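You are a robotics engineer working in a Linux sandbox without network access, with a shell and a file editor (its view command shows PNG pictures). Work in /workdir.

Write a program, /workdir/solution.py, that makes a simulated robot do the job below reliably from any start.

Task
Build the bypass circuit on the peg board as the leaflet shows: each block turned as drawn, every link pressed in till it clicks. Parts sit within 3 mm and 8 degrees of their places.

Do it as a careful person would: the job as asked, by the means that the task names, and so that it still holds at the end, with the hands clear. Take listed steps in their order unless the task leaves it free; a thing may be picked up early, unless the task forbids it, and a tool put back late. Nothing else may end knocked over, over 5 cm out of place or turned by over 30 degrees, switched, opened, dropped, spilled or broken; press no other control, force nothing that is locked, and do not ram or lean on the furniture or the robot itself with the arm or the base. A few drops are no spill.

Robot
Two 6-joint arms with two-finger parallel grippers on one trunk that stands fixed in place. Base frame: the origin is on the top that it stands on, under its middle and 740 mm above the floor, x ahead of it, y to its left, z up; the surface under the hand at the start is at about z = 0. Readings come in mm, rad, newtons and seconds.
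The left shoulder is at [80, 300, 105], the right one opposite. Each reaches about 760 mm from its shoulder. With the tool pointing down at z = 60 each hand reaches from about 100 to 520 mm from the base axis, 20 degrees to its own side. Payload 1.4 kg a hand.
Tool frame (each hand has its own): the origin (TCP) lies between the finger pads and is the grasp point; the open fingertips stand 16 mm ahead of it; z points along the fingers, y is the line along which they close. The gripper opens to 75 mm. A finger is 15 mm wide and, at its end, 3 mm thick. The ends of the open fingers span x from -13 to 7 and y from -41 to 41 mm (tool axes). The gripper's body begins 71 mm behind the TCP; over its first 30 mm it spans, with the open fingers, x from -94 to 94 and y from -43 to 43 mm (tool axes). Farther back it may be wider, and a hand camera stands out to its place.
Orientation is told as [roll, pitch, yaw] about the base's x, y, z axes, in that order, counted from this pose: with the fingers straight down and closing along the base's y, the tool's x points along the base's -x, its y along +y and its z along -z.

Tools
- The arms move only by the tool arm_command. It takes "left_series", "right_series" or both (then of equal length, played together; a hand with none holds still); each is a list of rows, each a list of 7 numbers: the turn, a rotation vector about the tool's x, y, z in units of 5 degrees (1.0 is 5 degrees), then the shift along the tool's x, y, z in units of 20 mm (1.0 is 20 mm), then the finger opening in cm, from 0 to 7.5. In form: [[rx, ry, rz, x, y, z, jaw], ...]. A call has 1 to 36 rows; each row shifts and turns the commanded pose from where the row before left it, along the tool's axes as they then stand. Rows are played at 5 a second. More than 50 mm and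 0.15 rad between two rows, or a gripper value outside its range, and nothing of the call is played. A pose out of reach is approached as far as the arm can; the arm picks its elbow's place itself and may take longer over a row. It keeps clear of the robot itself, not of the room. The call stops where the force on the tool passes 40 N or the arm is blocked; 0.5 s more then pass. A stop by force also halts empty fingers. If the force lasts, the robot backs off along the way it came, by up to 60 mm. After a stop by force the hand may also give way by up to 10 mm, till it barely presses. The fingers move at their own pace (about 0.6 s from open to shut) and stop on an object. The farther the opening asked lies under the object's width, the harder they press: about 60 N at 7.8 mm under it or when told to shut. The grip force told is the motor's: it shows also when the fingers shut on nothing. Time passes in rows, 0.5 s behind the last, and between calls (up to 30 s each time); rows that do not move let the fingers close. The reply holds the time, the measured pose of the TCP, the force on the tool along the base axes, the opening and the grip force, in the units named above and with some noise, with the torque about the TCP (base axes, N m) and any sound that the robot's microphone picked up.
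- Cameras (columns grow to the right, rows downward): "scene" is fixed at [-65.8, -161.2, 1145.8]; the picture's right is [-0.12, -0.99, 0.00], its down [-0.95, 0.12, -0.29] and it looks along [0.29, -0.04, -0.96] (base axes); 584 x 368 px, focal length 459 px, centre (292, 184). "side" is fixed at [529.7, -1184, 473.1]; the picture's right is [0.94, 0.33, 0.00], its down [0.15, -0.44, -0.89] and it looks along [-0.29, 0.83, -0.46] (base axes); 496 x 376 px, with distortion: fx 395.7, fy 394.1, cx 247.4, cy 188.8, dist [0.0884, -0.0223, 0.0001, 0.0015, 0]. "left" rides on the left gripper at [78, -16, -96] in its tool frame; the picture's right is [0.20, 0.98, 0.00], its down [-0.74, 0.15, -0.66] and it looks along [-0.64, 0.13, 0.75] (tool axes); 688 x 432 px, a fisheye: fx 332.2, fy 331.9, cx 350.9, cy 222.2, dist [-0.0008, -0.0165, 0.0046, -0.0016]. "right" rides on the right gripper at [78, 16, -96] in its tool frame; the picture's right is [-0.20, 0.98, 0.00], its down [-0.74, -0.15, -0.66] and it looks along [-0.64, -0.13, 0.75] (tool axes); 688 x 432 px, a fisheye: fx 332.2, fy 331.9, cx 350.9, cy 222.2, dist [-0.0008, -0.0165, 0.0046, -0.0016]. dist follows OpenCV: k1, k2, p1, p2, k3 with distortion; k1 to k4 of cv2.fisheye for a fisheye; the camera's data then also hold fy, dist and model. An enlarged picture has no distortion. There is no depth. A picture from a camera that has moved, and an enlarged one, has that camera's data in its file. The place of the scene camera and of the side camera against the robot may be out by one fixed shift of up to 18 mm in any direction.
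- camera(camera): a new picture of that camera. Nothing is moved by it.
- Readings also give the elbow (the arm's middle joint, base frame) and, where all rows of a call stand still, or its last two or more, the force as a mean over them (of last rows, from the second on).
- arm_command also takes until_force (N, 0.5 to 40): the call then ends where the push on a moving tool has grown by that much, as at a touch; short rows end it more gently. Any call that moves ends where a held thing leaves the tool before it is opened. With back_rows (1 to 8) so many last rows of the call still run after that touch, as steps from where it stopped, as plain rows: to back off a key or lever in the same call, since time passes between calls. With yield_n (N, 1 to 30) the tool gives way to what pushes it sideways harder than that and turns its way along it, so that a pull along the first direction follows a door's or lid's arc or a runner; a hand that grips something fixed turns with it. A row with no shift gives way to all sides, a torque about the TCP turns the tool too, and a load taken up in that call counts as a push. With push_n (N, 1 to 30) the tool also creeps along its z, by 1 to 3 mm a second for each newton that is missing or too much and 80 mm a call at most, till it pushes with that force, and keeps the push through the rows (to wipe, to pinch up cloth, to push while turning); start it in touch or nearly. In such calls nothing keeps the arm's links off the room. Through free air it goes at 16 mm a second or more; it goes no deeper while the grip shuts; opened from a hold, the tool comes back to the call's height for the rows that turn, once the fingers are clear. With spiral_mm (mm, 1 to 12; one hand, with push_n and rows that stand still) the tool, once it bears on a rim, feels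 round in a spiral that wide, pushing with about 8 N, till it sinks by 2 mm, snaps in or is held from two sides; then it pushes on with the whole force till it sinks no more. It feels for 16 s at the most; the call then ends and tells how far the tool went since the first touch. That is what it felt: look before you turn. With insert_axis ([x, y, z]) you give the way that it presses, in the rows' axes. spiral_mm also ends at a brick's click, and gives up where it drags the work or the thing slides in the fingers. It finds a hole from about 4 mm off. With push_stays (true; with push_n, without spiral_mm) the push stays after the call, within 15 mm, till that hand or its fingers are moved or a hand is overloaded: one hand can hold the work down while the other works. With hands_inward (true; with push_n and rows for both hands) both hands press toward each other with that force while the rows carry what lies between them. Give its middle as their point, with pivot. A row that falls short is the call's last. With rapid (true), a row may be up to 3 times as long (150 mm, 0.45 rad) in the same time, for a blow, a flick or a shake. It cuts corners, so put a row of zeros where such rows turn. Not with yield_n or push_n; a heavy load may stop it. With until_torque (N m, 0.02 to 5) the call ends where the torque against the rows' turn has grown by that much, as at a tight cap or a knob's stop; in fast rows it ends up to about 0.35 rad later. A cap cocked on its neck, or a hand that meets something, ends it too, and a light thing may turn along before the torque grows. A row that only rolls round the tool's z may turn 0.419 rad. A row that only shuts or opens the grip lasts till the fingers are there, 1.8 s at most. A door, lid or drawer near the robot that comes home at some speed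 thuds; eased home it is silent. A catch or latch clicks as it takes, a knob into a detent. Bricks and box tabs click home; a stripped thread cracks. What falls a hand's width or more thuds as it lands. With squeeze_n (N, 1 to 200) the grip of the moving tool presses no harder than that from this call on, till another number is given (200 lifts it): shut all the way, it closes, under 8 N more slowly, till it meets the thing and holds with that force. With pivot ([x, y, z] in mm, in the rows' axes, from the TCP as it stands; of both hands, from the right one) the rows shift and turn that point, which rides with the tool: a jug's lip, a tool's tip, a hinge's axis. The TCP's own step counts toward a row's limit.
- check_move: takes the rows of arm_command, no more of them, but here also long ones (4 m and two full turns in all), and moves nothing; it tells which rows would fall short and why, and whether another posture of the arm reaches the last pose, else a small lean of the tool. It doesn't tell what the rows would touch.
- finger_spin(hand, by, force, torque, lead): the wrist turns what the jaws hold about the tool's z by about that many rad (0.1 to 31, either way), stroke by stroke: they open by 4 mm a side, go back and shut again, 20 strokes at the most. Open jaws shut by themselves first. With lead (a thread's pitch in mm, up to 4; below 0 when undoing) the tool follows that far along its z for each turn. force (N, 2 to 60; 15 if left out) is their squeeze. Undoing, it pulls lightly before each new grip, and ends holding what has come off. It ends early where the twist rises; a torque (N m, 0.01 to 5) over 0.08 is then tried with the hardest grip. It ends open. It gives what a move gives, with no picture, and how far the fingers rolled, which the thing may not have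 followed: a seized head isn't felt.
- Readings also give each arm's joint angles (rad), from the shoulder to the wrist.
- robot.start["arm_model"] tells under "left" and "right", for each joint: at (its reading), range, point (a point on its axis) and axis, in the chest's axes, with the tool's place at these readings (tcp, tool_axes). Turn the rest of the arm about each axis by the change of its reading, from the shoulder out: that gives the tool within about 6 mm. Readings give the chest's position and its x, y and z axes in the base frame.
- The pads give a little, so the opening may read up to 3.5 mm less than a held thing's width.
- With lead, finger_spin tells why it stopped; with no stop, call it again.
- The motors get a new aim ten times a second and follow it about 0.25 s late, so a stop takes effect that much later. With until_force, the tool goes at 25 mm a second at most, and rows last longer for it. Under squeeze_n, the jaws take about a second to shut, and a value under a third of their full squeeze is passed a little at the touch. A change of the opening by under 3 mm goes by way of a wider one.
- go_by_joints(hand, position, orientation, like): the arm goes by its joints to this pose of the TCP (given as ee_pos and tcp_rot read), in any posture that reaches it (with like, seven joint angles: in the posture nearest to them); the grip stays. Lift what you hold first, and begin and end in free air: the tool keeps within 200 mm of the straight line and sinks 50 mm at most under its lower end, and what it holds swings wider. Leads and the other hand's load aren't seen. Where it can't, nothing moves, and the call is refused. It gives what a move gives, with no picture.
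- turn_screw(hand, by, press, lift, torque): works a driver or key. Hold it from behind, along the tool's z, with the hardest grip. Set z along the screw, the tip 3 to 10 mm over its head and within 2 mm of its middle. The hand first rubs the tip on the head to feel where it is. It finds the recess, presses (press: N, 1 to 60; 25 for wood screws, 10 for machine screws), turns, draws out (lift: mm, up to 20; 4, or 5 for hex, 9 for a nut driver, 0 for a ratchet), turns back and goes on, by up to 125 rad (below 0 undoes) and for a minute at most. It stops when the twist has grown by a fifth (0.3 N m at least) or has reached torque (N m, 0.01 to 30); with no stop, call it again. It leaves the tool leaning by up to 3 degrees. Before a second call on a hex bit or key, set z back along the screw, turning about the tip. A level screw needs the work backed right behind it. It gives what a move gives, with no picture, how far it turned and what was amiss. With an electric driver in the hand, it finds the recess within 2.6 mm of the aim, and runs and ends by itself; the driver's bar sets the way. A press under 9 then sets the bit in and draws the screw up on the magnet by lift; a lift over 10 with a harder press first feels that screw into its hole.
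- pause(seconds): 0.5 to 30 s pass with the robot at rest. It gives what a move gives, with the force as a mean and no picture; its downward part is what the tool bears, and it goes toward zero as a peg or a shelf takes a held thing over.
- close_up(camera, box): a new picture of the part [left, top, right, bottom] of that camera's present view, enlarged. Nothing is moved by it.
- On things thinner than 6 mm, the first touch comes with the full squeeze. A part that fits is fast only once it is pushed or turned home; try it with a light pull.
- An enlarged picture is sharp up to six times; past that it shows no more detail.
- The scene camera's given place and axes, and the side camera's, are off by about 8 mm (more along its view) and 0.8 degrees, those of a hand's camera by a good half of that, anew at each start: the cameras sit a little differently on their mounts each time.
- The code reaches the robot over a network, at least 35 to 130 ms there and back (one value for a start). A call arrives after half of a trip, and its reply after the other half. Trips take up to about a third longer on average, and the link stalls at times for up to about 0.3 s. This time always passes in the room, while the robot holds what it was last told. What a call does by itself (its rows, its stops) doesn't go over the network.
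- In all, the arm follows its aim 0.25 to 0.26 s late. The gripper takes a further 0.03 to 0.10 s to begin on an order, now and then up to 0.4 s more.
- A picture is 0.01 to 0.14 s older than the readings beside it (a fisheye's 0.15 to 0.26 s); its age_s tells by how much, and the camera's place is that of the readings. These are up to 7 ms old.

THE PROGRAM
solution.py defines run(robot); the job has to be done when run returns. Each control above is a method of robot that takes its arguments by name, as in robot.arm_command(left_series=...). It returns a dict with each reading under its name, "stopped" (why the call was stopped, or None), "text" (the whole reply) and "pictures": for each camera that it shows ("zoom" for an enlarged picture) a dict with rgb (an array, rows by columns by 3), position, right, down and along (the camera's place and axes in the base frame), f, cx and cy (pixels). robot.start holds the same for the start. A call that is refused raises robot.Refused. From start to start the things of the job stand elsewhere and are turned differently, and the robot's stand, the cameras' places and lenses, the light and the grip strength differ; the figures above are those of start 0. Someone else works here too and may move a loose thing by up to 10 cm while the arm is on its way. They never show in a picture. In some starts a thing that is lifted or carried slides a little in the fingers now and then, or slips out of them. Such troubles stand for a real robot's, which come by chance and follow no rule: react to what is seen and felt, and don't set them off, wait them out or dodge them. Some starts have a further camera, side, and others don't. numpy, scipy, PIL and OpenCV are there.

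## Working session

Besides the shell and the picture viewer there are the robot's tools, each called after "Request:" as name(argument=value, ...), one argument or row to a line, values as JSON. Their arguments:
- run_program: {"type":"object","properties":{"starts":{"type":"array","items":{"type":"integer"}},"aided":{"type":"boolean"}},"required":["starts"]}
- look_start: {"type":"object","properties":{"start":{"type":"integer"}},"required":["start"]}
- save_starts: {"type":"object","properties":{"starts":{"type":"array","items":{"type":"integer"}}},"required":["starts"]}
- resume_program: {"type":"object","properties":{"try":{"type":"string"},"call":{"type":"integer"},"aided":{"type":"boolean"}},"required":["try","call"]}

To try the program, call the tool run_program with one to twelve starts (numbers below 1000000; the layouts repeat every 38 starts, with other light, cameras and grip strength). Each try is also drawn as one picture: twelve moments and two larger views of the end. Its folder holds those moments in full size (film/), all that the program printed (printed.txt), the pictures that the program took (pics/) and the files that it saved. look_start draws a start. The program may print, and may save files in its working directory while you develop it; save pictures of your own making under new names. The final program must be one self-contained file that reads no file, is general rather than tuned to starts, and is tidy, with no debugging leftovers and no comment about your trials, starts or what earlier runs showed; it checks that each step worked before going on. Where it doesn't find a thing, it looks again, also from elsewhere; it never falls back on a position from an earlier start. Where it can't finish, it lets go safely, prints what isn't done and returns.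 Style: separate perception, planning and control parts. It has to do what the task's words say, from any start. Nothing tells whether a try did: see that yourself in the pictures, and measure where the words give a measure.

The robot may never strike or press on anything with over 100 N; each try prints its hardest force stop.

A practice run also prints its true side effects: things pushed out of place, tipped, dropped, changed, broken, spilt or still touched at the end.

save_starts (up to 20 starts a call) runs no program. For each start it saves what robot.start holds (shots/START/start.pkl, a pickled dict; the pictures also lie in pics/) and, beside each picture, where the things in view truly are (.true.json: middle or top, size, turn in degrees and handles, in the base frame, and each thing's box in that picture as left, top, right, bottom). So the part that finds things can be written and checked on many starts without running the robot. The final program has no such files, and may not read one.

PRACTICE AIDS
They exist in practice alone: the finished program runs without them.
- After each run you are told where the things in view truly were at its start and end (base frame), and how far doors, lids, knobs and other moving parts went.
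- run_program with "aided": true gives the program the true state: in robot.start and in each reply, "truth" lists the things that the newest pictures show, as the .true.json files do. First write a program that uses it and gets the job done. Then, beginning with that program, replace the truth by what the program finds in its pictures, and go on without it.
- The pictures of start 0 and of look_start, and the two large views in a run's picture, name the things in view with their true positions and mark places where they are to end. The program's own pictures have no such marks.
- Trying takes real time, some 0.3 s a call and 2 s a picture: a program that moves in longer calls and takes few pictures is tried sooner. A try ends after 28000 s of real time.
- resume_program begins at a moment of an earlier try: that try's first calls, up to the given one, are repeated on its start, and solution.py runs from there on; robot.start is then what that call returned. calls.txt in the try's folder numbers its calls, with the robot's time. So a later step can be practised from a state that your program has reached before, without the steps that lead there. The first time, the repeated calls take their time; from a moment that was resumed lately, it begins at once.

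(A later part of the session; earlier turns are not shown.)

```bash
cd /workdir/src; cat 20_vision.py 22_detect.py
```

```text
# ======================================================================
# Perception: pictures and the fitting of shapes to their edges
# ======================================================================

class Picture:
    """A camera picture with its lens model."""

    def __init__(self, data):
        self.rgb = data["rgb"]
        self.height, self.width = self.rgb.shape[:2]
        self.focal = np.array([data["f"], data.get("fy", data["f"])])
        self.centre = np.array([data["cx"], data["cy"]]) - 0.5
        self.fisheye = data["dist"] if data.get("model") == "fisheye" else None
        u, _, vt = np.linalg.svd(np.stack([data["right"], data["down"], data["along"]], 1))
        self.told = pose(u @ vt, data["position"])
        self.smooth = cv2.GaussianBlur(self.rgb.astype(np.float32), (0, 0), 0.7)
        self._maps = {}

    def project(self, points):
        """Pixels of points given in the camera's frame."""
        if self.fisheye is None:
            return points[..., :2] / np.maximum(points[..., 2:], 1e-3) * self.focal + self.centre
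        radius = np.linalg.norm(points[..., :2], axis=-1, keepdims=True) + 1e-9
        angle = np.minimum(np.arctan2(radius, points[..., 2:]), 1.5)
        bent = angle * np.polyval([*self.fisheye[::-1], 1.0], angle * angle)
        return points[..., :2] * bent / radius * self.focal + self.centre

    def contains(self, pixels, border=3):
        inside = np.all((pixels > border) & (pixels < [self.width - 1 - border, self.height - 1 - border]), -1)
        if self.fisheye is not None:
            inside &= np.linalg.norm((pixels - self.centre) / self.focal, axis=-1) < 1.0
        return inside

    def sample(self, pixels):
        grid = pixels.astype(np.float32)
        return cv2.remap(self.smooth, grid[..., 0], grid[..., 1], cv2.INTER_LINEAR, borderMode=cv2.BORDER_REPLICATE)

    def edge_offsets(self, pixels, normals, signs, reach, keep=4):
        """The strongest edges across each pixel: offsets along the normal, and strengths."""
        steps = np.arange(-reach - 2, reach + 3)
        line = pixels[:, None] + steps[:, None] * normals[:, None]
        along = normals[:, None, ::-1] * [1, -1]
        profile = sum(self.sample(line + s * along) for s in (-1.5, 0, 1.5)) / 3
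        slope = (profile[:, 2:] - profile[:, :-2]) / 2
        bright = slope.mean(-1)
        tint = np.linalg.norm(slope - bright[..., None], axis=-1)
        strength = np.where(signs[:, None] == 0, np.hypot(bright, 1.5 * tint), np.maximum(bright * signs[:, None], 0))
        left, middle, right = strength[:, :-2], strength[:, 1:-1], strength[:, 2:]
        peaks = np.where((middle > left) & (middle >= right), middle, 0)
        offsets = steps[2:-2] + 0.5 * (left - right) / np.minimum(left - 2 * middle + right, -1e-6)
        best = np.argsort(-peaks, 1)[:, :keep]
        return np.take_along_axis(offsets, best, 1), np.take_along_axis(peaks, best, 1)

    def edge_maps(self, blur):
        """Edge evidence for eight directions of the normal, spread over `blur` pixels."""
        if blur in self._maps:
            return self._maps[blur]
        gx, gy = (cv2.Sobel(self.smooth, cv2.CV_32F, *order, scale=1 / 8) for order in ((1, 0), (0, 1)))
        xx, xy, yy = (cv2.transform(a * b, np.ones((1, 3))) for a, b in ((gx, gx), (gx, gy), (gy, gy)))
        slopes = [np.sqrt(np.abs(math.cos(a) ** 2 * xx + math.sin(2 * a) * xy + math.sin(a) ** 2 * yy))
                  for a in np.arange(8) * np.pi / 8]
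        maps = []
        for index, across in enumerate(slopes):
            evidence = np.clip(cv2.GaussianBlur(across - 1.5 * slopes[index - 4], (0, 0), 1.0) / 5, 0, 1)
            evidence = cv2.dilate(evidence, np.ones((2 * int(blur / 2) + 1,) * 2, np.uint8))
            maps.append(cv2.GaussianBlur(evidence, (0, 0), blur / 2))
        return self._maps.setdefault(blur, np.array(maps))


def stitched(whole, tiles, scale):
    """One sharp picture, `scale` times the size of the whole one, from enlarged tiles of it."""
    rgb = cv2.resize(whole["rgb"], None, fx=scale, fy=scale, interpolation=cv2.INTER_CUBIC)
    lens = {key: whole[key] * scale for key in ("f", "cx", "cy")}
    for tile in tiles:
        zoom = lens["f"] / tile["f"]
        warp = np.array([[zoom, 0, lens["cx"] - 0.5 - zoom * (tile["cx"] - 0.5)],
                         [0, zoom, lens["cy"] - 0.5 - zoom * (tile["cy"] - 0.5)]])
        covered = cv2.warpAffine(np.ones(tile["rgb"].shape[:2], np.uint8), warp, rgb.shape[1::-1], flags=cv2.INTER_NEAREST)
        rgb[covered > 0] = cv2.warpAffine(tile["rgb"], warp, rgb.shape[1::-1], flags=cv2.INTER_CUBIC,
                                          borderMode=cv2.BORDER_REPLICATE)[covered > 0]
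    return Picture({**whole, **lens, "fy": lens["f"], "rgb": rgb})


@dataclass
class Fit:
    pose: np.ndarray          # of the fitted group, in the frame of the view
    information: np.ndarray   # 6 x 6, on a twist in the group's own frame
    support: float            # share of the visible outline that lies on an edge
    firmness: float           # the same share for the edges of the worst supported direction
    count: int                # number of visible outline points
    score: float              # outline points on an edge less those off one, less the strain on the prior

    @property
    def covariance(self):
        return np.linalg.inv(self.information + np.diag(spread(30, 30, 100, 100) ** -2))


def visible_outline(members, blockers, group, camera):
    """Outline of the members (shape, pose in the group) in the group's frame.

    The blocking bodies stand in the same frame as the group and the camera.
    """
    eye = apply(inverse(group), camera[:3, 3])
    found = []
    for index, (shape, frame) in enumerate(members):
        points, tangents, signs = shape.outline(apply(inverse(frame), eye))
        found.append((apply(frame, points), tangents @ frame[:3, :3].T, signs, np.full(len(signs), index)))
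    points, tangents, signs, owners = map(np.concatenate, zip(*found))
    shown = ~hidden(apply(group, points), camera[:3, 3], blockers)
    for index, (shape, frame) in enumerate(members):
        others = shown & (owners != index)
        shown[others] = ~hidden(points[others], eye, [Body(solid, frame, -0.05) for solid in shape.covers])
    return points[shown], tangents[shown], signs[shown]


def image_normals(picture, seen, points, tangents):
    """Pixels of outline points and the unit normals to the left of their tangents."""
    pixels = picture.project(apply(seen, points))
    along = unit(picture.project(apply(seen, points + 0.05 * tangents)) - pixels)
    return pixels, along[..., ::-1] * [1, -1]


def fit_pose(members, view, guess, deviation, blockers=(), reaches=(3.0, 1.5, 0.8), start=None):
    """Fit a rigid group of shapes to the edges in a view (picture, camera pose).

    The guess with its deviation (of a twist in the group's frame) is the prior.
    Edges are sought within each of the reaches (mm) in turn.
    """
    picture, camera = view
    prior = np.diag(1 / np.square(deviation))
    group = guess if start is None else start
    for reach in reaches:
        points, tangents, signs = visible_outline(members, blockers, group, camera)
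        seen = inverse(camera) @ group
        pixels, normals = image_normals(picture, seen, points, tangents)
        inside = picture.contains(pixels)
        if inside.sum() < 8:
            return Fit(guess, np.zeros((6, 6)), 0.0, 0.0, 0, 0.0)
        points, pixels, normals, signs = points[inside], pixels[inside], normals[inside], signs[inside]
        motion = np.stack([np.sum((picture.project(apply(seen, points + 0.01 * axis)) - pixels) * normals, 1) / 0.01
                           for axis in np.eye(3)], 1)
        rows, scales = np.hstack([np.cross(points, motion), motion]), np.linalg.norm(motion, axis=1)
        window = np.maximum(reach * scales, 2.0)
        offsets, strengths = picture.edge_offsets(pixels, normals, signs, int(np.ceil(window.max())))
        strengths = np.where(np.abs(offsets) <= window[:, None], strengths, 0)
        trust = np.clip((strengths - 1.2) / 5, 0, 1) * np.sqrt(strengths / (strengths.max(1, keepdims=True) + 1e-6))
        noise = np.hypot(0.45, 0.1 * scales)
        away = pose_twist(inverse(guess) @ group)
        step = np.zeros(6)
        for narrowing in (0.6, 0.45, 0.33, 0.25, 0.2, 0.2):
            width = np.hypot(noise, narrowing * reach * scales)
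            errors = offsets - (rows @ step)[:, None]
            weights = trust * np.exp(-0.5 * (errors / width[:, None]) ** 2)
            chosen = np.arange(len(rows)), weights.argmax(1)
            weight = weights[chosen] / (6 * width ** 2)
            information = rows.T @ (rows * weight[:, None])
            step = np.linalg.solve(information + prior, rows.T @ (weight * offsets[chosen]) - prior @ away)
        group = group @ twist_pose(step)
    closeness = (np.exp(-(errors / (2 * width[:, None])) ** 4) * np.clip(strengths - 1.2, 0, 1)).max(1)
    strain = (away + step) @ prior @ (away + step)
    firmness = np.linalg.eigvals(np.linalg.solve(normals.T @ normals + np.eye(2), normals.T * closeness @ normals))
    return Fit(group, information, closeness.mean(), firmness.real.min(), len(rows),
               np.sum(2 * closeness - 1) - 1.5 * strain)


def search_poses(members, view, guess, twists, blur, blockers=(), best=4, most=250):
    """The best distinct poses among the guess moved by each of the twists."""
    picture, camera = view
    points, tangents, _ = visible_outline(members, blockers, guess, camera)
    seen = inverse(camera) @ guess
    inside = np.flatnonzero(picture.contains(picture.project(apply(seen, points))))
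    if len(inside) < 10:
        return [guess]
    picked = inside[np.linspace(0, len(inside) - 1, min(most, len(inside))).astype(int)]
    points, tangents = points[picked], tangents[picked]
    maps = picture.edge_maps(blur)
    scores, probes = [], []
    for chunk in np.array_split(twists, len(twists) // 1000 + 1):
        turns = turn(chunk[:, :3]).transpose(0, 2, 1)
        pixels, normals = image_normals(picture, seen, points @ turns + chunk[:, None, 3:], tangents @ turns)
        bins = np.round(np.arctan2(normals[..., 1], normals[..., 0]) * 8 / np.pi).astype(int) % 8
        cells = np.clip(np.round(pixels), 0, [picture.width - 1, picture.height - 1]).astype(int)
        scores.append(np.where(picture.contains(pixels), maps[bins, cells[..., 1], cells[..., 0]], 0.15).mean(1))
        probes.append(pixels[:, ::max(1, len(points) // 8)])
    scores, probes = np.concatenate(scores), np.concatenate(probes)
    found = []
    for _ in range(best):
        top = scores.argmax()
        found.append(guess @ twist_pose(twists[top]))
        scores[np.linalg.norm(probes - probes[top], axis=-1).max(1) < 2 * blur] = -1
    return found


def twist_grid(*axes):
    """All twists on a grid; each axis is 0 or (half range, step)."""
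    values = [[0.0] if not axis else np.arange(-int(axis[0] / axis[1]), int(axis[0] / axis[1]) + 1) * axis[1]
              for axis in axes]
    return np.stack(np.meshgrid(*values, indexing="ij"), -1).reshape(-1, 6)


def find_pose(members, view, guess, deviation, twists, blur=4, blockers=(), best=2, reaches=(3.0, 1.5, 0.8)):
    """Search among the twists of a guess, fit the most promising ones, and keep the best fit."""
    return max((fit_pose(members, view, guess, deviation, blockers, reaches, start)
                for start in search_poses(members, view, guess, twists, blur, blockers, best)),
               key=lambda fit: fit.score)


# ======================================================================
# Perception: finding loose parts
# ======================================================================

LEANING_COST = 10.0       # on the score of a fit that doesn't rest flat


class TopView:
    """A picture laid flat on a level plane, with rows along x and columns along y."""
    CELL = 2.0

    def __init__(self, view, low, high, height, blockers):
        picture, camera = view
        x, y = np.meshgrid(*(np.arange(a, b, self.CELL) for a, b in zip(low, high)), indexing="ij")
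        self.points = np.dstack([x, y, np.full_like(x, height)])
        pixels = [picture.project(apply(inverse(camera), self.points + (dx, dy, 0)))
                  for dx in (-0.5, 0.5) for dy in (-0.5, 0.5)]
        rgb = np.mean([picture.sample(grid) for grid in pixels], 0)
        sight = camera[:3, 3] - self.points
        self.shown = picture.contains(pixels[0]) & (unit(sight)[..., 2] > 0.4)
        self.shown &= np.linalg.norm(sight, axis=-1) < 1.3 * picture.focal[0]
        self.shown[self.shown] = ~hidden(self.points[self.shown], camera[:3, 3], blockers)
        rgb[~self.shown] = self.usual = np.median(rgb[self.shown], 0) if self.shown.any() else np.ones(3)
        self.rgb = rgb

    def share_shown(self, point, radius=40.0):
        near = np.linalg.norm(self.points[..., :2] - point[:2], axis=-1) < radius
        return self.shown[near].sum() * self.CELL ** 2 / (np.pi * radius ** 2)

    def shows_clearly(self, places):
        """Which places (x, y) show with room for a part round them."""
        clear = cv2.erode(self.shown.astype(np.uint8), np.ones((25, 25)), borderValue=0)
        index = np.round((places - self.points[0, 0, :2]) / self.CELL).astype(int)
        return clear[tuple(np.clip(index, 0, np.subtract(clear.shape, 1)).T)] > 0

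    def tints(self, background):
        """Colours against a background, in the terms of Kind.colour."""
        logs = np.log((self.rgb + 2) / (background + 2))
        return np.dstack([logs[..., 0] - logs[..., 1], logs[..., 2] - logs[..., 1], logs.mean(-1)])

    def local_tints(self):
        return self.tints(cv2.medianBlur(self.rgb.round().astype(np.uint8), 45).astype(np.float32))

    def likeness(self, kind):
        """About 1 where the colour is the kind's, and 0 on the background."""
        weights = np.array([1.0, 1.0, 0.35])
        colour, tints = kind.colour * weights, self.local_tints * weights
        share = tints @ colour / (colour @ colour)
        stray = np.linalg.norm(tints - share[..., None] * colour, axis=-1) / (0.12 + 0.2 * np.linalg.norm(colour))
        return (np.clip(1.5 * share - 0.4, 0, 1.3) * np.exp(-stray ** 2) * self.shown).astype(np.float32)

    def patches(self, kind, most):
        """Patches of the kind's colour and size that stand out on both sides and at an end: middle, yaw, strength."""
        likeness = self.likeness(kind)
        x, y = np.mgrid[-22:23, -22:23] * self.CELL
        yaws = np.arange(0, 180 if kind.is_link else 90, 10) * DEG
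        responses = []
        for yaw in yaws:
            along, across = x * np.cos(yaw) + y * np.sin(yaw), y * np.cos(yaw) - x * np.sin(yaw)
            gap = np.maximum(np.abs(along) - kind.size[0] / 2, np.abs(across) - kind.size[1] / 2)
            rim, end = (gap > 3) & (gap < 10), np.abs(across) < kind.size[1] / 2
            zones = [gap < -1] + [rim & ~end & (across * side > 0) for side in (-1, 1)]
            zones += [rim & end & (along * side > 0) for side in (-1, 1)]
            inside, left, right, front, back = (cv2.filter2D(likeness, -1, zone / zone.sum()) for zone in zones)
            responses.append(inside - np.maximum(np.maximum(left, right), np.minimum(front, back)))
        response, found = np.max(responses, 0), []
        while len(found) < most and response.max() > 0.2:
            cell = np.unravel_index(response.argmax(), response.shape)
            found.append((self.points[cell], yaws[np.argmax([layer[cell] for layer in responses])], response[cell]))
            response[np.linalg.norm(self.points - self.points[cell], axis=-1) < 0.45 * kind.size[:2].sum()] = 0
        return found


@dataclass(eq=False)
class Part:
    kind: Kind
    pose: np.ndarray
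    doubt: float = 0.0        # how far off its place may be
    score: float = 0.0        # of the fit that found it
    attempts: int = 0         # how often it has been gone for
    misses: list = field(default_factory=list)   # poses of the tool at which a grasp failed

    @property
    def centre(self):
        return apply(self.pose, self.kind.centre)

    @property
    def body(self):
        return Body(self.kind.bounds, self.pose, self.doubt)

    def overlaps(self, other):
        core = self.kind.centre + np.outer(np.linspace(-0.4, 0.4, 9), (self.kind.size[0], 0, 0))
        inside = apply(inverse(other.pose) @ self.pose, core) - other.kind.centre
        return bool(np.any(np.all(np.abs(inside) < other.kind.size / 2 + (0, 2, 0), 1)))


def floor_heights(point, reach, supports):
    """The heights of the surfaces on which something near this point could rest."""
    x, y = np.mgrid[-1:1:7j, -1:1:7j].reshape(2, -1) * reach
    probes = np.stack([point[0] + x, point[1] + y, np.zeros_like(x)], 1)
    heights = np.zeros(len(probes))
    for body in supports:
        top = round(apply(body.pose, body.solid.corners)[:, 2].max())
        heights = np.maximum(heights, top * hidden(probes, np.array([*point[:2], 1e4]), [body]))
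    return np.unique(heights)


def attitudes(kind, tipped):
    """The ways a part can rest, as turns of the upright part."""
    if kind.is_link:
        return [rot_x(quarter * np.pi / 2) for quarter in ((1, 2, 3) if tipped else (0,))]
    quarters = [rot_z(angle) for angle in np.arange(0, kind.period - 0.1, np.pi / 2)]
    if not tipped:
        return quarters
    return [rot_x(np.pi)] + [rot_z(facing * np.pi / 2) @ rot_x(np.pi / 2) @ spin
                             for facing in range(4) for spin in quarters]


def identify(view, kind, point, yaw, rotations, supports, blockers):
    """The best fit of a kind to a patch of its colour, over some attitudes and the heights it could rest at."""
    eye = view[1][:3, 3]
    floors = floor_heights(point, kind.size[0] / 2, supports)
    rests = [(floor, spread(1.2, 10, 10, 1.5), 0.0) for floor in floors]
    rests += [((low + high) / 2 - 3, spread(10, 10, 10, 4), LEANING_COST) for low, high in zip(floors, floors[1:])]
    twists = twist_grid(0, 0, (10 * DEG, 5 * DEG), (8, 2), (8, 2), 0)
    fits = []
    for rotation, (floor, deviation, cost) in itertools.product(rotations, rests):
        resting = pose(rotation, -rotation @ kind.centre)
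        height = floor - apply(resting, kind.bounds.corners)[:, 2].min()
        middle = eye + (point - eye) * (eye[2] - height - 0.3 * kind.size[2]) / (eye[2] - point[2])
        fit = find_pose([(kind.shape, resting)], view, flat_pose(*middle[:2], yaw, height), deviation, twists,
                        blockers=blockers, best=1)
        fits.append(replace(fit, pose=fit.pose @ resting, score=fit.score - cost))
    return max(fits, key=lambda fit: fit.score)


def squared(part_pose):
    """A part's rotation, tipped by the least that puts it flat on a face."""
    axis = np.argmax(np.abs(part_pose[2, :3]))
    return turn_onto(np.sign(part_pose[2, axis]) * part_pose[:3, axis], np.eye(3)[2]) @ part_pose[:3, :3]


def track(view, part, supports, blockers):
    """Fit a part near the place and in the attitude that it is known to have."""
    place = shift(*part.centre)
    attitude = inverse(place) @ part.pose
    twists = twist_grid(0, 0, (10 * DEG, 5 * DEG), (14, 2), (14, 2), (3, 3))
    fit = find_pose([(part.kind.shape, attitude)], view, place, spread(3, 10, 10, 3), twists, blockers=blockers)
    top = fit.pose[:3, 3] + (0, 0, 0.3 * part.kind.size[2])
    fit = replace(fit, pose=fit.pose @ attitude, score=fit.score - LEANING_COST)
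    return max(fit, identify(view, part.kind, top, 0.0, [squared(fit.pose)], supports, blockers),
               key=lambda fit: fit.score)


def recognise(view, kind, point, yaw, supports, blockers):
    """Fit a kind to a patch of its colour: upright or, where that is in doubt, tipped over."""
    fit = identify(view, kind, point, yaw, attitudes(kind, False), supports, blockers)
    if fit.firmness > 0.3 if kind.is_link else fit.support < 0.7:
        tipped = identify(view, kind, point, yaw, attitudes(kind, True), supports, blockers)
        if tipped.score > fit.score and (kind.is_link or tipped.support > 0.8):
            return tipped
    return fit


def shows(view, points, blockers):
    """Which points are in a view, unhidden, and near enough for a pixel to the millimetre."""
    picture, camera = view
    seen = apply(inverse(camera), points)
    return (picture.contains(picture.project(seen)) & (np.linalg.norm(seen, axis=1) < 1.3 * picture.focal[0])
            & ~hidden(points, camera[:3, 3], blockers))


def share_in_view(kind, fit, view):
    """How much of a fitted part's outline is neither hidden nor outside the picture."""
    return fit.count / len(kind.shape.outline(apply(inverse(fit.pose), view[1][:3, 3]))[0])


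def find_parts(view, top, wanted, known, supports, blockers):
    """The parts in a top view, and hints of further ones: clear patches of a part's colour that don't fit its shape.

    `wanted` tells how many of each kind there may be, `known` lists likely ones.
    """
    fits, hints = [(part.kind, track(view, part, supports, blockers)) for part in known], []
    for kind, count in wanted.items():
        for point, yaw, strength in top.patches(kind, count + 12):
            fit = recognise(view, kind, point, yaw, supports, blockers)
            if fit.score * fit.firmness > (60 if kind is WHITE_LINK else 35) and share_in_view(kind, fit, view) > 0.55:
                fits.append((kind, fit))
            if strength > 0.4 and fit.support > 0.45:
                hints.append(Part(kind, fit.pose, score=min(strength, 0.7) * fit.support))
    ground = Room(supports)
    candidates = [Part(kind, fit.pose, score=fit.score) for kind, fit in fits
                  if fit.support > 0.6 and fit.firmness > 0.38 and fit.score > 55
                  and (not kind.is_link or ground.clearance([Body(kind.shape.covers[0], fit.pose)]) > -4)]
    found = []
    for part in sorted(candidates + hints, key=lambda part: -part.score):
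        if not any(part.overlaps(other) or other.overlaps(part) for other in found):
            found.append(part)
    return [part for part in found if part in candidates], [part for part in found if part in hints]
```

```bash
cd /workdir/src; cat 30_arm.py 35_layout.py
```

```text
# ======================================================================
# The arms' kinematics and calibration
# ======================================================================

SIDES = {"left": 1, "right": -1}
DOWN = np.diag([-1.0, 1.0, -1.0])
SHOULDER_OFFSET, UPPER_ARM, FOREARM, WRIST_LINK = 20.0, 264.0, (245.0, 60.0), 74.0
LIMBS, ELBOW_KINK = np.array([UPPER_ARM, math.hypot(*FOREARM)]), math.atan2(FOREARM[1], FOREARM[0])
TCP_FROM_WRIST = np.array([-44.0, 0.0, -166.3])
HAND_MIDDLE = np.array([-39.0, 0.0, -86.0])
BACKLASH = np.array([0.11, 0.06, 0.02, 0.04, 0.10, 0.08]) * DEG


def arm_base(side):
    return np.array([60.0, 300.0 * side, 105.0])


def joint_limits(side):
    """Of the turn, shoulder, elbow, wrist pitch, wrist swing and roll."""
    turn_range = (-3.0, 2.55) if side > 0 else (-2.55, 3.0)
    return np.array([turn_range, (-1.53, 2.05), (0.5, 3.05), (-1.535, 1.535), (-1.535, 1.535), (-2.055, 2.055)]).T


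def joint_frames(side, joints):
    """The frames behind each joint and, last, the tool's."""
    steps = [pose(rot_z(joints[0]), arm_base(side)),
             pose(rot_y(joints[1]), (SHOULDER_OFFSET, 0, 0)),
             pose(rot_y(joints[2] - np.pi / 2), (0, 0, UPPER_ARM)),
             pose(rot_y(joints[3] - np.pi / 2), (FOREARM[0], 0, FOREARM[1])),
             pose(rot_x(joints[4]), (0, 0, -WRIST_LINK)),
             pose(rot_z(joints[5])),
             pose(DOWN, TCP_FROM_WRIST)]
    return list(itertools.accumulate(steps, np.matmul))


def forward(side, joints):
    return joint_frames(side, joints)[-1]


def to_cylinder(joints):
    """The turn, the wrist's reach and height from the shoulder, and the hand's pitch, swing and roll."""
    slopes = np.array([joints[1], joints[1] + joints[2] - ELBOW_KINK])
    return np.array([joints[0], LIMBS @ np.sin(slopes), LIMBS @ np.cos(slopes), joints[1:4].sum() - np.pi, *joints[4:]])


def from_cylinder(heading, ahead, up, pitch, swing, roll):
    """The joint angles for these coordinates, or None if the wrist is too far."""
    cosine = (ahead ** 2 + up ** 2 - LIMBS @ LIMBS) / (2 * LIMBS.prod())
    if abs(cosine) > 1:
        return None
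    bend = math.acos(cosine)
    shoulder = math.atan2(ahead, up) - math.atan2(LIMBS[1] * math.sin(bend), LIMBS[0] + LIMBS[1] * cosine)
    elbow = bend + ELBOW_KINK
    return np.array([heading, shoulder, elbow, wrap(pitch + np.pi - shoulder - elbow), swing, roll])


def solve_joints(side, tool):
    """The joint angles for a pose of the tool, or None if it is too far."""
    hand = tool[:3, :3] @ DOWN
    wrist = tool[:3, 3] - hand @ TCP_FROM_WRIST - arm_base(side)
    heading = math.atan2(wrist[1], wrist[0])
    local = rot_z(-heading) @ hand
    pitch = math.atan2(local[0, 2], local[2, 2])
    return from_cylinder(heading, math.hypot(*wrist[:2]) - SHOULDER_OFFSET + WRIST_LINK * math.sin(pitch),
                         wrist[2] + WRIST_LINK * math.cos(pitch), pitch,
                         math.atan2(-local[1, 2], math.hypot(*local[1, :2])), math.atan2(*local[1, :2]))


def nominal_mount(side):
    """The hand camera's pose in the tool's frame, as designed."""
    along = unit(np.array([-0.643, 0.133 * side, 0.754]))
    right = unit(np.cross([0, 0, -1], along))
    return pose(np.stack([right, np.cross(along, right), along], 1), (78.2, -16.2 * side, -96.4))


MOUNTS = {side: nominal_mount(side) for side in SIDES.values()}


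def sag_levers(side, joints):
    """The lever of the hand's weight about the shoulder, the elbow, the wrist's pitch and its swing."""
    frames = joint_frames(side, joints)
    middle = apply(frames[-1], HAND_MIDDLE)
    axes = [(frames[index][:3, 3], frames[index][:3, axis]) for index, axis in ((1, 1), (2, 1), (3, 1), (4, 0))]
    return np.array([(middle[0] - point[0]) * axis[1] - (middle[1] - point[1]) * axis[0] for point, axis in axes])


class Calibration:
    """A Kalman filter for the board's place and for all that makes the hands and their cameras miss their readings."""
    BOARD, STAND, SAG = slice(0, 3), slice(3, 6), slice(6, 10)
    OFFSETS, MOUNT = {1: slice(10, 16), -1: slice(22, 28)}, {1: slice(16, 22), -1: slice(28, 34)}

    def __init__(self):
        self.state = np.zeros(34)
        self.state[self.SAG] = np.array([0.1, 0.15, 0.6, 0.7]) * DEG      # for each 100 mm of lever
        arm = [*np.array([1.0, 1.0, 1.5, 2.0, 2.0, 2.0]) * DEG, *spread(0.35, 0.35, 3.5, 3.5)]
        self.covariance = np.diag(np.square([30, 30, 3 * DEG, 0.8 * DEG, 0.8 * DEG, 3.0,
                                             *np.array([0.06, 0.15, 0.3, 0.4]) * DEG, *arm, *arm]))

    def board(self, state=None):
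        return flat_pose(*(self.state if state is None else state)[self.BOARD])

    def offsets(self, side):
        return self.state[self.OFFSETS[side]]

    def mount(self, side, state=None):
        return MOUNTS[side] @ twist_pose((self.state if state is None else state)[self.MOUNT[side]])

    def tool(self, side, joints, state=None):
        """The tool's pose over the table at these joint readings."""
        state = self.state if state is None else state
        roll, pitch, height = state[self.STAND]
        joints = joints + state[self.OFFSETS[side]]
        joints[1:5] += state[self.SAG] * sag_levers(side, joints) / 100
        return pose(rot_x(roll) @ rot_y(pitch), (0, 0, height)) @ forward(side, joints)

    def camera(self, side, joints, state=None):
        return self.tool(side, joints, state) @ self.mount(side, state)

    def reading(self, side, joints):
        """The tool's pose as the motors tell it where a faultless arm would have these joint angles."""
        near = joints - self.offsets(side)
        return forward(side, joints) @ inverse(self.tool(side, near)) @ forward(side, near)

    def _jacobian(self, function):
        value = function(self.state)
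        nudges = 1e-4 * np.eye(len(self.state))
        return value, np.stack([(function(self.state + nudge) - value) / 1e-4 for nudge in nudges], 1)

    def _update(self, mismatch, noise):
        """Drive mismatch(state) toward zero, unless it is far beyond belief."""
        value, jacobian = self._jacobian(mismatch)
        weight = np.linalg.inv(jacobian @ self.covariance @ jacobian.T + noise)
        if value @ weight @ value > 50:
            return False
        gain = self.covariance @ jacobian.T @ weight
        self.state = self.state - gain @ value
        self.covariance = self.covariance - gain @ jacobian @ self.covariance
        return True

    def see_fingers(self, side, seen, covariance):
        """`seen` is the tool's pose in its own camera."""
        return self._update(lambda state: pose_twist(self.mount(side, state) @ seen),
                            covariance + np.diag(spread(0.1, 0.1, 0.2, 0.2) ** 2))

    def see_board(self, side, joints, seen, covariance):
        def mismatch(state):
            return pose_twist(inverse(self.board(state)) @ self.camera(side, joints, state) @ seen)
        return self._update(mismatch, covariance + np.diag(spread(0.2, 0.2, 0.7, 0.6) ** 2))

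    def doubt(self, side, joints):
        """How far the board may seem moved to this camera: deviations of a twist in the camera's frame."""
        camera = inverse(self.board()) @ self.camera(side, joints)
        _, jacobian = self._jacobian(
            lambda state: pose_twist(inverse(self.camera(side, joints, state)) @ self.board(state) @ camera))
        return np.sqrt(np.diag(jacobian @ self.covariance @ jacobian.T))


# ======================================================================
# Perception: what stands where
# ======================================================================

WORKSPACE = np.array([-70.0, -900.0]), np.array([720.0, 740.0])
SCENE_DOUBT, HAND_DOUBT = 3.0, 0.5


def levelled(frame):
    return flat_pose(frame[0, 3], frame[1, 3], yaw_of(frame))


def locate(members, view, guess, ranges, deviation):
    """Fit a large thing that stands on the table within the ranges of x, y and yaw round a guess."""
    coarse = twist_grid(0, 0, (ranges[2] * DEG, 3 * DEG), (ranges[0], 5), (ranges[1], 5), 0)
    fine = twist_grid(0, 0, (3 * DEG, 0.75 * DEG), (14, 2), (14, 2), 0)
    return max((find_pose(members, view, rough, deviation, fine, best=1, reaches=(5, 3, 2, 1.5))
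                for rough in search_poses(members, view, guess, coarse, 8, best=4, most=120)),
               key=lambda fit: fit.score)


def find_clutter(view, blockers):
    """Prisms over whatever is bigger than a part, unlike the table, and at its far side."""
    top = TopView(view, (560, WORKSPACE[0][1]), (760, WORKSPACE[1][1]), 0.0, blockers)
    table = TopView(view, (400, -700), (600, 600), 0.0, blockers).usual
    tints = top.tints(table)
    strange = ((np.abs(tints[..., :2]).max(-1) > 0.2) | (tints[..., 2] < -0.7)) & top.shown
    strange = cv2.morphologyEx(strange.astype(np.uint8), cv2.MORPH_OPEN, np.ones((2, 2)))
    bodies = []
    for contour in cv2.findContours(strange, cv2.RETR_EXTERNAL, cv2.CHAIN_APPROX_SIMPLE)[0]:
        if cv2.contourArea(contour) * top.CELL ** 2 > 2700:
            columns, rows = cv2.approxPolyDP(cv2.convexHull(contour), 1.5, True)[:, 0].T
            foot = top.points[rows, columns]
            bodies.append(Body(Solid(np.vstack([foot, foot + (0, 0, 55)]), spacing=20.0), np.eye(4), 5.0))
    return bodies


def fit_fingers(view, tool, opening):
    """The tool's pose as its own camera sees it."""
    mount = inverse(tool) @ view[1]
    fit = fit_pose([(finger_silhouette(opening), inverse(mount))], view, view[1], spread(0.35, 0.35, 3.5, 3.5),
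                   reaches=(8, 5, 3, 1.5, 0.8, 0.6))
    into_camera = adjoint(inverse(mount))
    return replace(fit, pose=fit.pose @ inverse(mount), information=into_camera.T @ fit.information @ into_camera)


def fit_load(wide, close, tool, opening, kind, held, is_measured):
    """The pose in the tool's frame of a held part, from a wide and a close view, or None.

    Edges behind the part can mimic its own, so it counts as slid or swung only where that fits clearly better.
    """
    def best_fit(deviation, reaches, starts):
        return max((fit_pose([(shape, held)], close, tool, deviation, fingers, reaches, start)
                    for shape in kind.close_shapes for start in starts), key=lambda fit: fit.score)

    fingers, narrowing = gripper_blockers(tool, opening, 0.7), (3.0, 1.5, 0.8, 0.6, 0.4, 0.3, 0.3)
    if is_measured:
        fit = best_fit(spread(0.1, 0.1, 0.1, 0.1), narrowing[-1:], [tool])
    else:
        fit = best_fit(np.array([0.8 * DEG, 4 * DEG, 0.8 * DEG, 4, 0.5, 4]), narrowing,
                       [tool @ pose(rot_x(roll * DEG)) for roll in (0, -1.5, 1.5)])
    twists = twist_grid(0, (36 * DEG, 6 * DEG), 0, (14, 2), 0, (8, 2))
    sunk = [tool @ shift(*(depth * DOWNWARD @ tool[:3, :3] * [1, 0, 1])) for depth in (0, 2.5, 5, 7.5, 10)]
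    moved = best_fit(np.array([1.5 * DEG, 8 * DEG, 1.5 * DEG, 6, 0.6, 5]), narrowing[1:],
                     sunk + search_poses([(kind.shape, held)], wide, tool, twists, 3, fingers))
    if moved.support > fit.support + 0.1 and moved.score > fit.score:
        fit = moved
    return inverse(tool) @ fit.pose @ held if fit.support > 0.5 else None


def held_attitude(close, tool, opening, kind, held):
    """A held link's pose in the tool's frame, rolled by quarters if its pins plainly stand out another way."""
    fingers, deviation = gripper_blockers(tool, opening, 0.7), np.array([0.8 * DEG, 4 * DEG, 0.8 * DEG, 4, 0.5, 4])
    rolls = [held @ pose(roll, kind.centre - roll @ kind.centre) for roll in [np.eye(3), *attitudes(kind, True)]]
    fits = [max((fit_pose([(shape, rolled)], close, tool, deviation, fingers, (1.5, 0.8, 0.6, 0.4, 0.3, 0.3))
                 for shape in kind.close_shapes), key=lambda fit: fit.score) for rolled in rolls]
    best = int(np.argmax([fit.score for fit in fits]))
    return inverse(tool) @ fits[best].pose @ rolls[best] if fits[best].support > fits[0].support + 0.08 else held


def fit_offered(wide, close, fingers, kind, place):
    """The pose of a part that the other hand holds out at about this place."""
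    twists = twist_grid(0, 0, 0, (8, 2), (8, 2), (6, 3))
    fit = max((fit_pose([(shape, np.eye(4))], close, place, spread(1.5, 1.5, 3, 3), fingers, (3, 1.5, 0.8, 0.5), start)
               for start in search_poses([(kind.shape, np.eye(4))], wide, place, twists, 3, fingers)
               for shape in kind.close_shapes), key=lambda fit: fit.score)
    return fit.pose if fit.support > 0.55 else place


def depth_amendment(tool, camera, height):
    """The change of a grasp for a held part that touches a surface but seems this high above it.

    What the camera is least sure of is how far away the part is.
    """
    sight = unit(tool[:3, 3] - camera[:3, 3])
    return shift(*(np.clip(height * sight[2] / (sight[2] ** 2 + 0.15), -3, 3) * sight @ tool[:3, :3]))


class Layout:
    """What is known of the table: the fixed things, the loose parts, the filled slots and what has been seen."""

    def __init__(self, calibration):
        self.calibration = calibration
        self.rack = self.leaflet = None
        self.clutter, self.loose, self.filled = [], [], []
        self.lost = []            # parts that may turn up again, and then keep their history
        self.hints = []           # what the scene camera could not quite make out as parts, the likeliest first
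        self.cells = np.mgrid[-30:680:20, WORKSPACE[0][1] + 10:WORKSPACE[1][1]:20].reshape(2, -1).T
        self.cell_doubts = np.full(len(self.cells), np.inf)   # of the best view of each cell of the table

    @property
    def board(self):
        return self.calibration.board()

    def missing(self):
        """How many parts of each kind are not yet on the board."""
        return collections.Counter(slot.kind for slot in SLOTS if slot not in self.filled)

    def uncovered(self):
        """The filled slots that no link lies on."""
        return [slot for slot in self.filled if not any(other.lies_on(slot) for other in self.filled)]

    def board_members(self):
        pegs = [(PEG, shift(slot.x, slot.y, BOARD_SIZE[2]))
                for slot in SLOTS if not slot.kind.is_link and slot not in self.filled]
        return [(PLATE, np.eye(4)), *pegs, *((slot.kind.shape, slot.pose) for slot in self.filled)]

    def plates(self):
        tabs = [Body(TAB, self.board @ shift(0, side * (BOARD_SIZE[1] / 2 + 11), 0)) for side in (-1, 1)]
        rack = [] if self.rack is None else [Body(RACK.covers[0], self.rack)]
        return [Body(PLATE.covers[0], self.board), *tabs, *rack, *ARM_PLATES]

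    def fittings(self):
        """The free pegs and the parts in place."""
        return [Body(shape.covers[0], self.board @ frame) for shape, frame in self.board_members()[1:]]

    def furniture(self):
        return MAST + self.clutter + ([] if self.leaflet is None else [Body(LEAFLET_STAND, self.leaflet, 6.0)])

    def fixed_bodies(self):
        return self.plates() + self.fittings() + self.furniture()

    def near(self, point, radius):
        """Which cells of the table lie round a point."""
        return np.linalg.norm(self.cells - point[:2], axis=1) < radius

    def open_table(self):
        """The cells round the board that have been seen, where a part may be set down if nothing lies there."""
        return self.cells[np.isfinite(self.cell_doubts) & self.near(self.board[:3, 3], 360)
                          & (np.abs(self.cells[:, 0] - 310) < 210)]

    def unseen(self, doubt):
        """The cells where a part could lie within reach, and that have not been seen so closely."""
        within_reach = np.any([self.near(arm_base(side), 680) for side in SIDES.values()], 0)
        cells = self.cells[(self.cell_doubts > doubt) & within_reach & self.near(self.board[:3, 3], 680)]
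        feet = [Body(ARM_PLATES[0].solid, plate.pose) for plate in ARM_PLATES]
        return cells[~hidden(np.insert(cells, 2, 2.0, 1), np.array([320.0, 0.0, 1e5]), self.furniture() + feet)]

    def see_fixed_things(self, view, robot):
        """Find the rack, the leaflet and the clutter in the scene camera's view."""
        rack = locate([(RACK, np.eye(4))], view, shift(330, -100, 0), (130, 620, 9), spread(0.1, 2, 10, 0.1))
        leaflet = locate([(LEAFLET, np.eye(4))], view, shift(540, 0, 0), (90, 520, 12), spread(0.7, 2, 10, 2))
        self.rack = levelled(rack.pose) if rack.support > 0.5 else None
        self.leaflet = levelled(leaflet.pose) if leaflet.support > 0.5 else None
        self.clutter = []
        self.clutter = find_clutter(view, robot + self.furniture())

    def fit_board(self, view, robot, doubt):
        """The board in a hand's view, given the deviations of a twist of the camera."""
        camera, members, guess = view[1], self.board_members(), self.board
        screens = robot + [part.body for part in self.loose if part.doubt < 10]
        swing = 2.2 * math.hypot(doubt[:2].max(), doubt[3:5].max() / pose_gap(camera, guess)[0])
        if swing > 1.5 * DEG:
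            twists = twist_grid(*[(swing, 1.5 * DEG)] * 2, (2.2 * doubt[2], 2.5 * DEG), 0, 0, (min(2.2 * doubt[5], 32), 8))
            seen = inverse(camera) @ guess
            rough = find_pose([(shape, seen @ frame) for shape, frame in members], view, camera,
                              2 * doubt + spread(0.5, 0.5, 2, 2), twists, 8, screens, 5, (8, 5, 3, 1.5, 1))
            guess = rough.pose @ seen
        return fit_pose(members, view, guess, spread(0.7, 0.7, 2, 2), screens, (3, 2, 1, 0.8))

    def sits(self, view, robot, board, slot):
        """Whether the slot's part shows in its place, turned as drawn; None if this view can't tell."""
        others = [Body(other.kind.shape.covers[0], board @ other.pose) for other in self.filled if other is not slot]
        place = board @ slot.pose
        turns = attitudes(slot.kind, tipped=False)
        fit = max((fit_pose([(slot.kind.shape, np.eye(4))], view, place @ pose(rotation), spread(2, 3, 1.5, 1.5),
                            robot + others) for rotation in turns), key=lambda fit: fit.score)
        if share_in_view(slot.kind, fit, view) < 0.45:
            return None
        distance, angle = pose_gap(place, fit.pose)
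        return bool(fit.support > 0.55 and distance < 2.5 and angle < 6 * DEG)

    def see_rack(self, view, robot):
        """Bring the rack's place up to date from a hand's view."""
        if self.rack is not None:
            fit = fit_pose([(RACK, np.eye(4))], view, self.rack, spread(0.2, 1.0, 4, 1), robot, (6, 3, 1.5, 1))
            if fit.count > 60 and fit.support > 0.55:
                self.rack = levelled(fit.pose)

    def see_parts(self, view, robot, low, high, doubt):
        """Bring the loose parts in a region up to date; gives those seen."""
        screens = robot + self.furniture() + self.fittings()
        top = TopView(view, low, high, 16.0, screens)
        in_view = [part for part in self.loose if np.all((low < part.centre[:2]) & (part.centre[:2] < high))
                   and shows(view, apply(part.pose, part.kind.bounds.points), screens).mean() > 0.4]
        found, hints = find_parts(view, top, self.missing(), in_view, self.plates() + self.fittings(),
                                  screens + self.plates())
        if doubt == SCENE_DOUBT:
            self.hints = hints
        seen = []
        for fresh in found:
            known = [part for part in self.loose + self.lost if part.kind is fresh.kind and part not in seen
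                     and np.linalg.norm(part.centre - fresh.centre) < 30]
            part = min(known, key=lambda part: np.linalg.norm(part.centre - fresh.centre), default=fresh)
            part.pose, part.doubt, part.score = fresh.pose, doubt, fresh.score
            seen.append(part)
        unseen = [part for part in self.loose if part not in seen]
        self.loose, self.lost = seen + unseen, [part for part in self.lost if part not in seen]
        for part in unseen:
            if top.share_shown(part.centre) > 0.97 or any(part.overlaps(other) for other in seen):
                self.forget(part)
        self.cell_doubts = np.minimum(self.cell_doubts, np.where(top.shows_clearly(self.cells), doubt, np.inf))
        return seen

    def forget(self, part):
        """Give up a part's place; the table round it has to be seen anew."""
        if part in self.loose:
            self.loose.remove(part)
            self.lost.append(part)
        self.cell_doubts[self.near(part.centre, 130 if part.score > 110 else 30)] = np.inf
```

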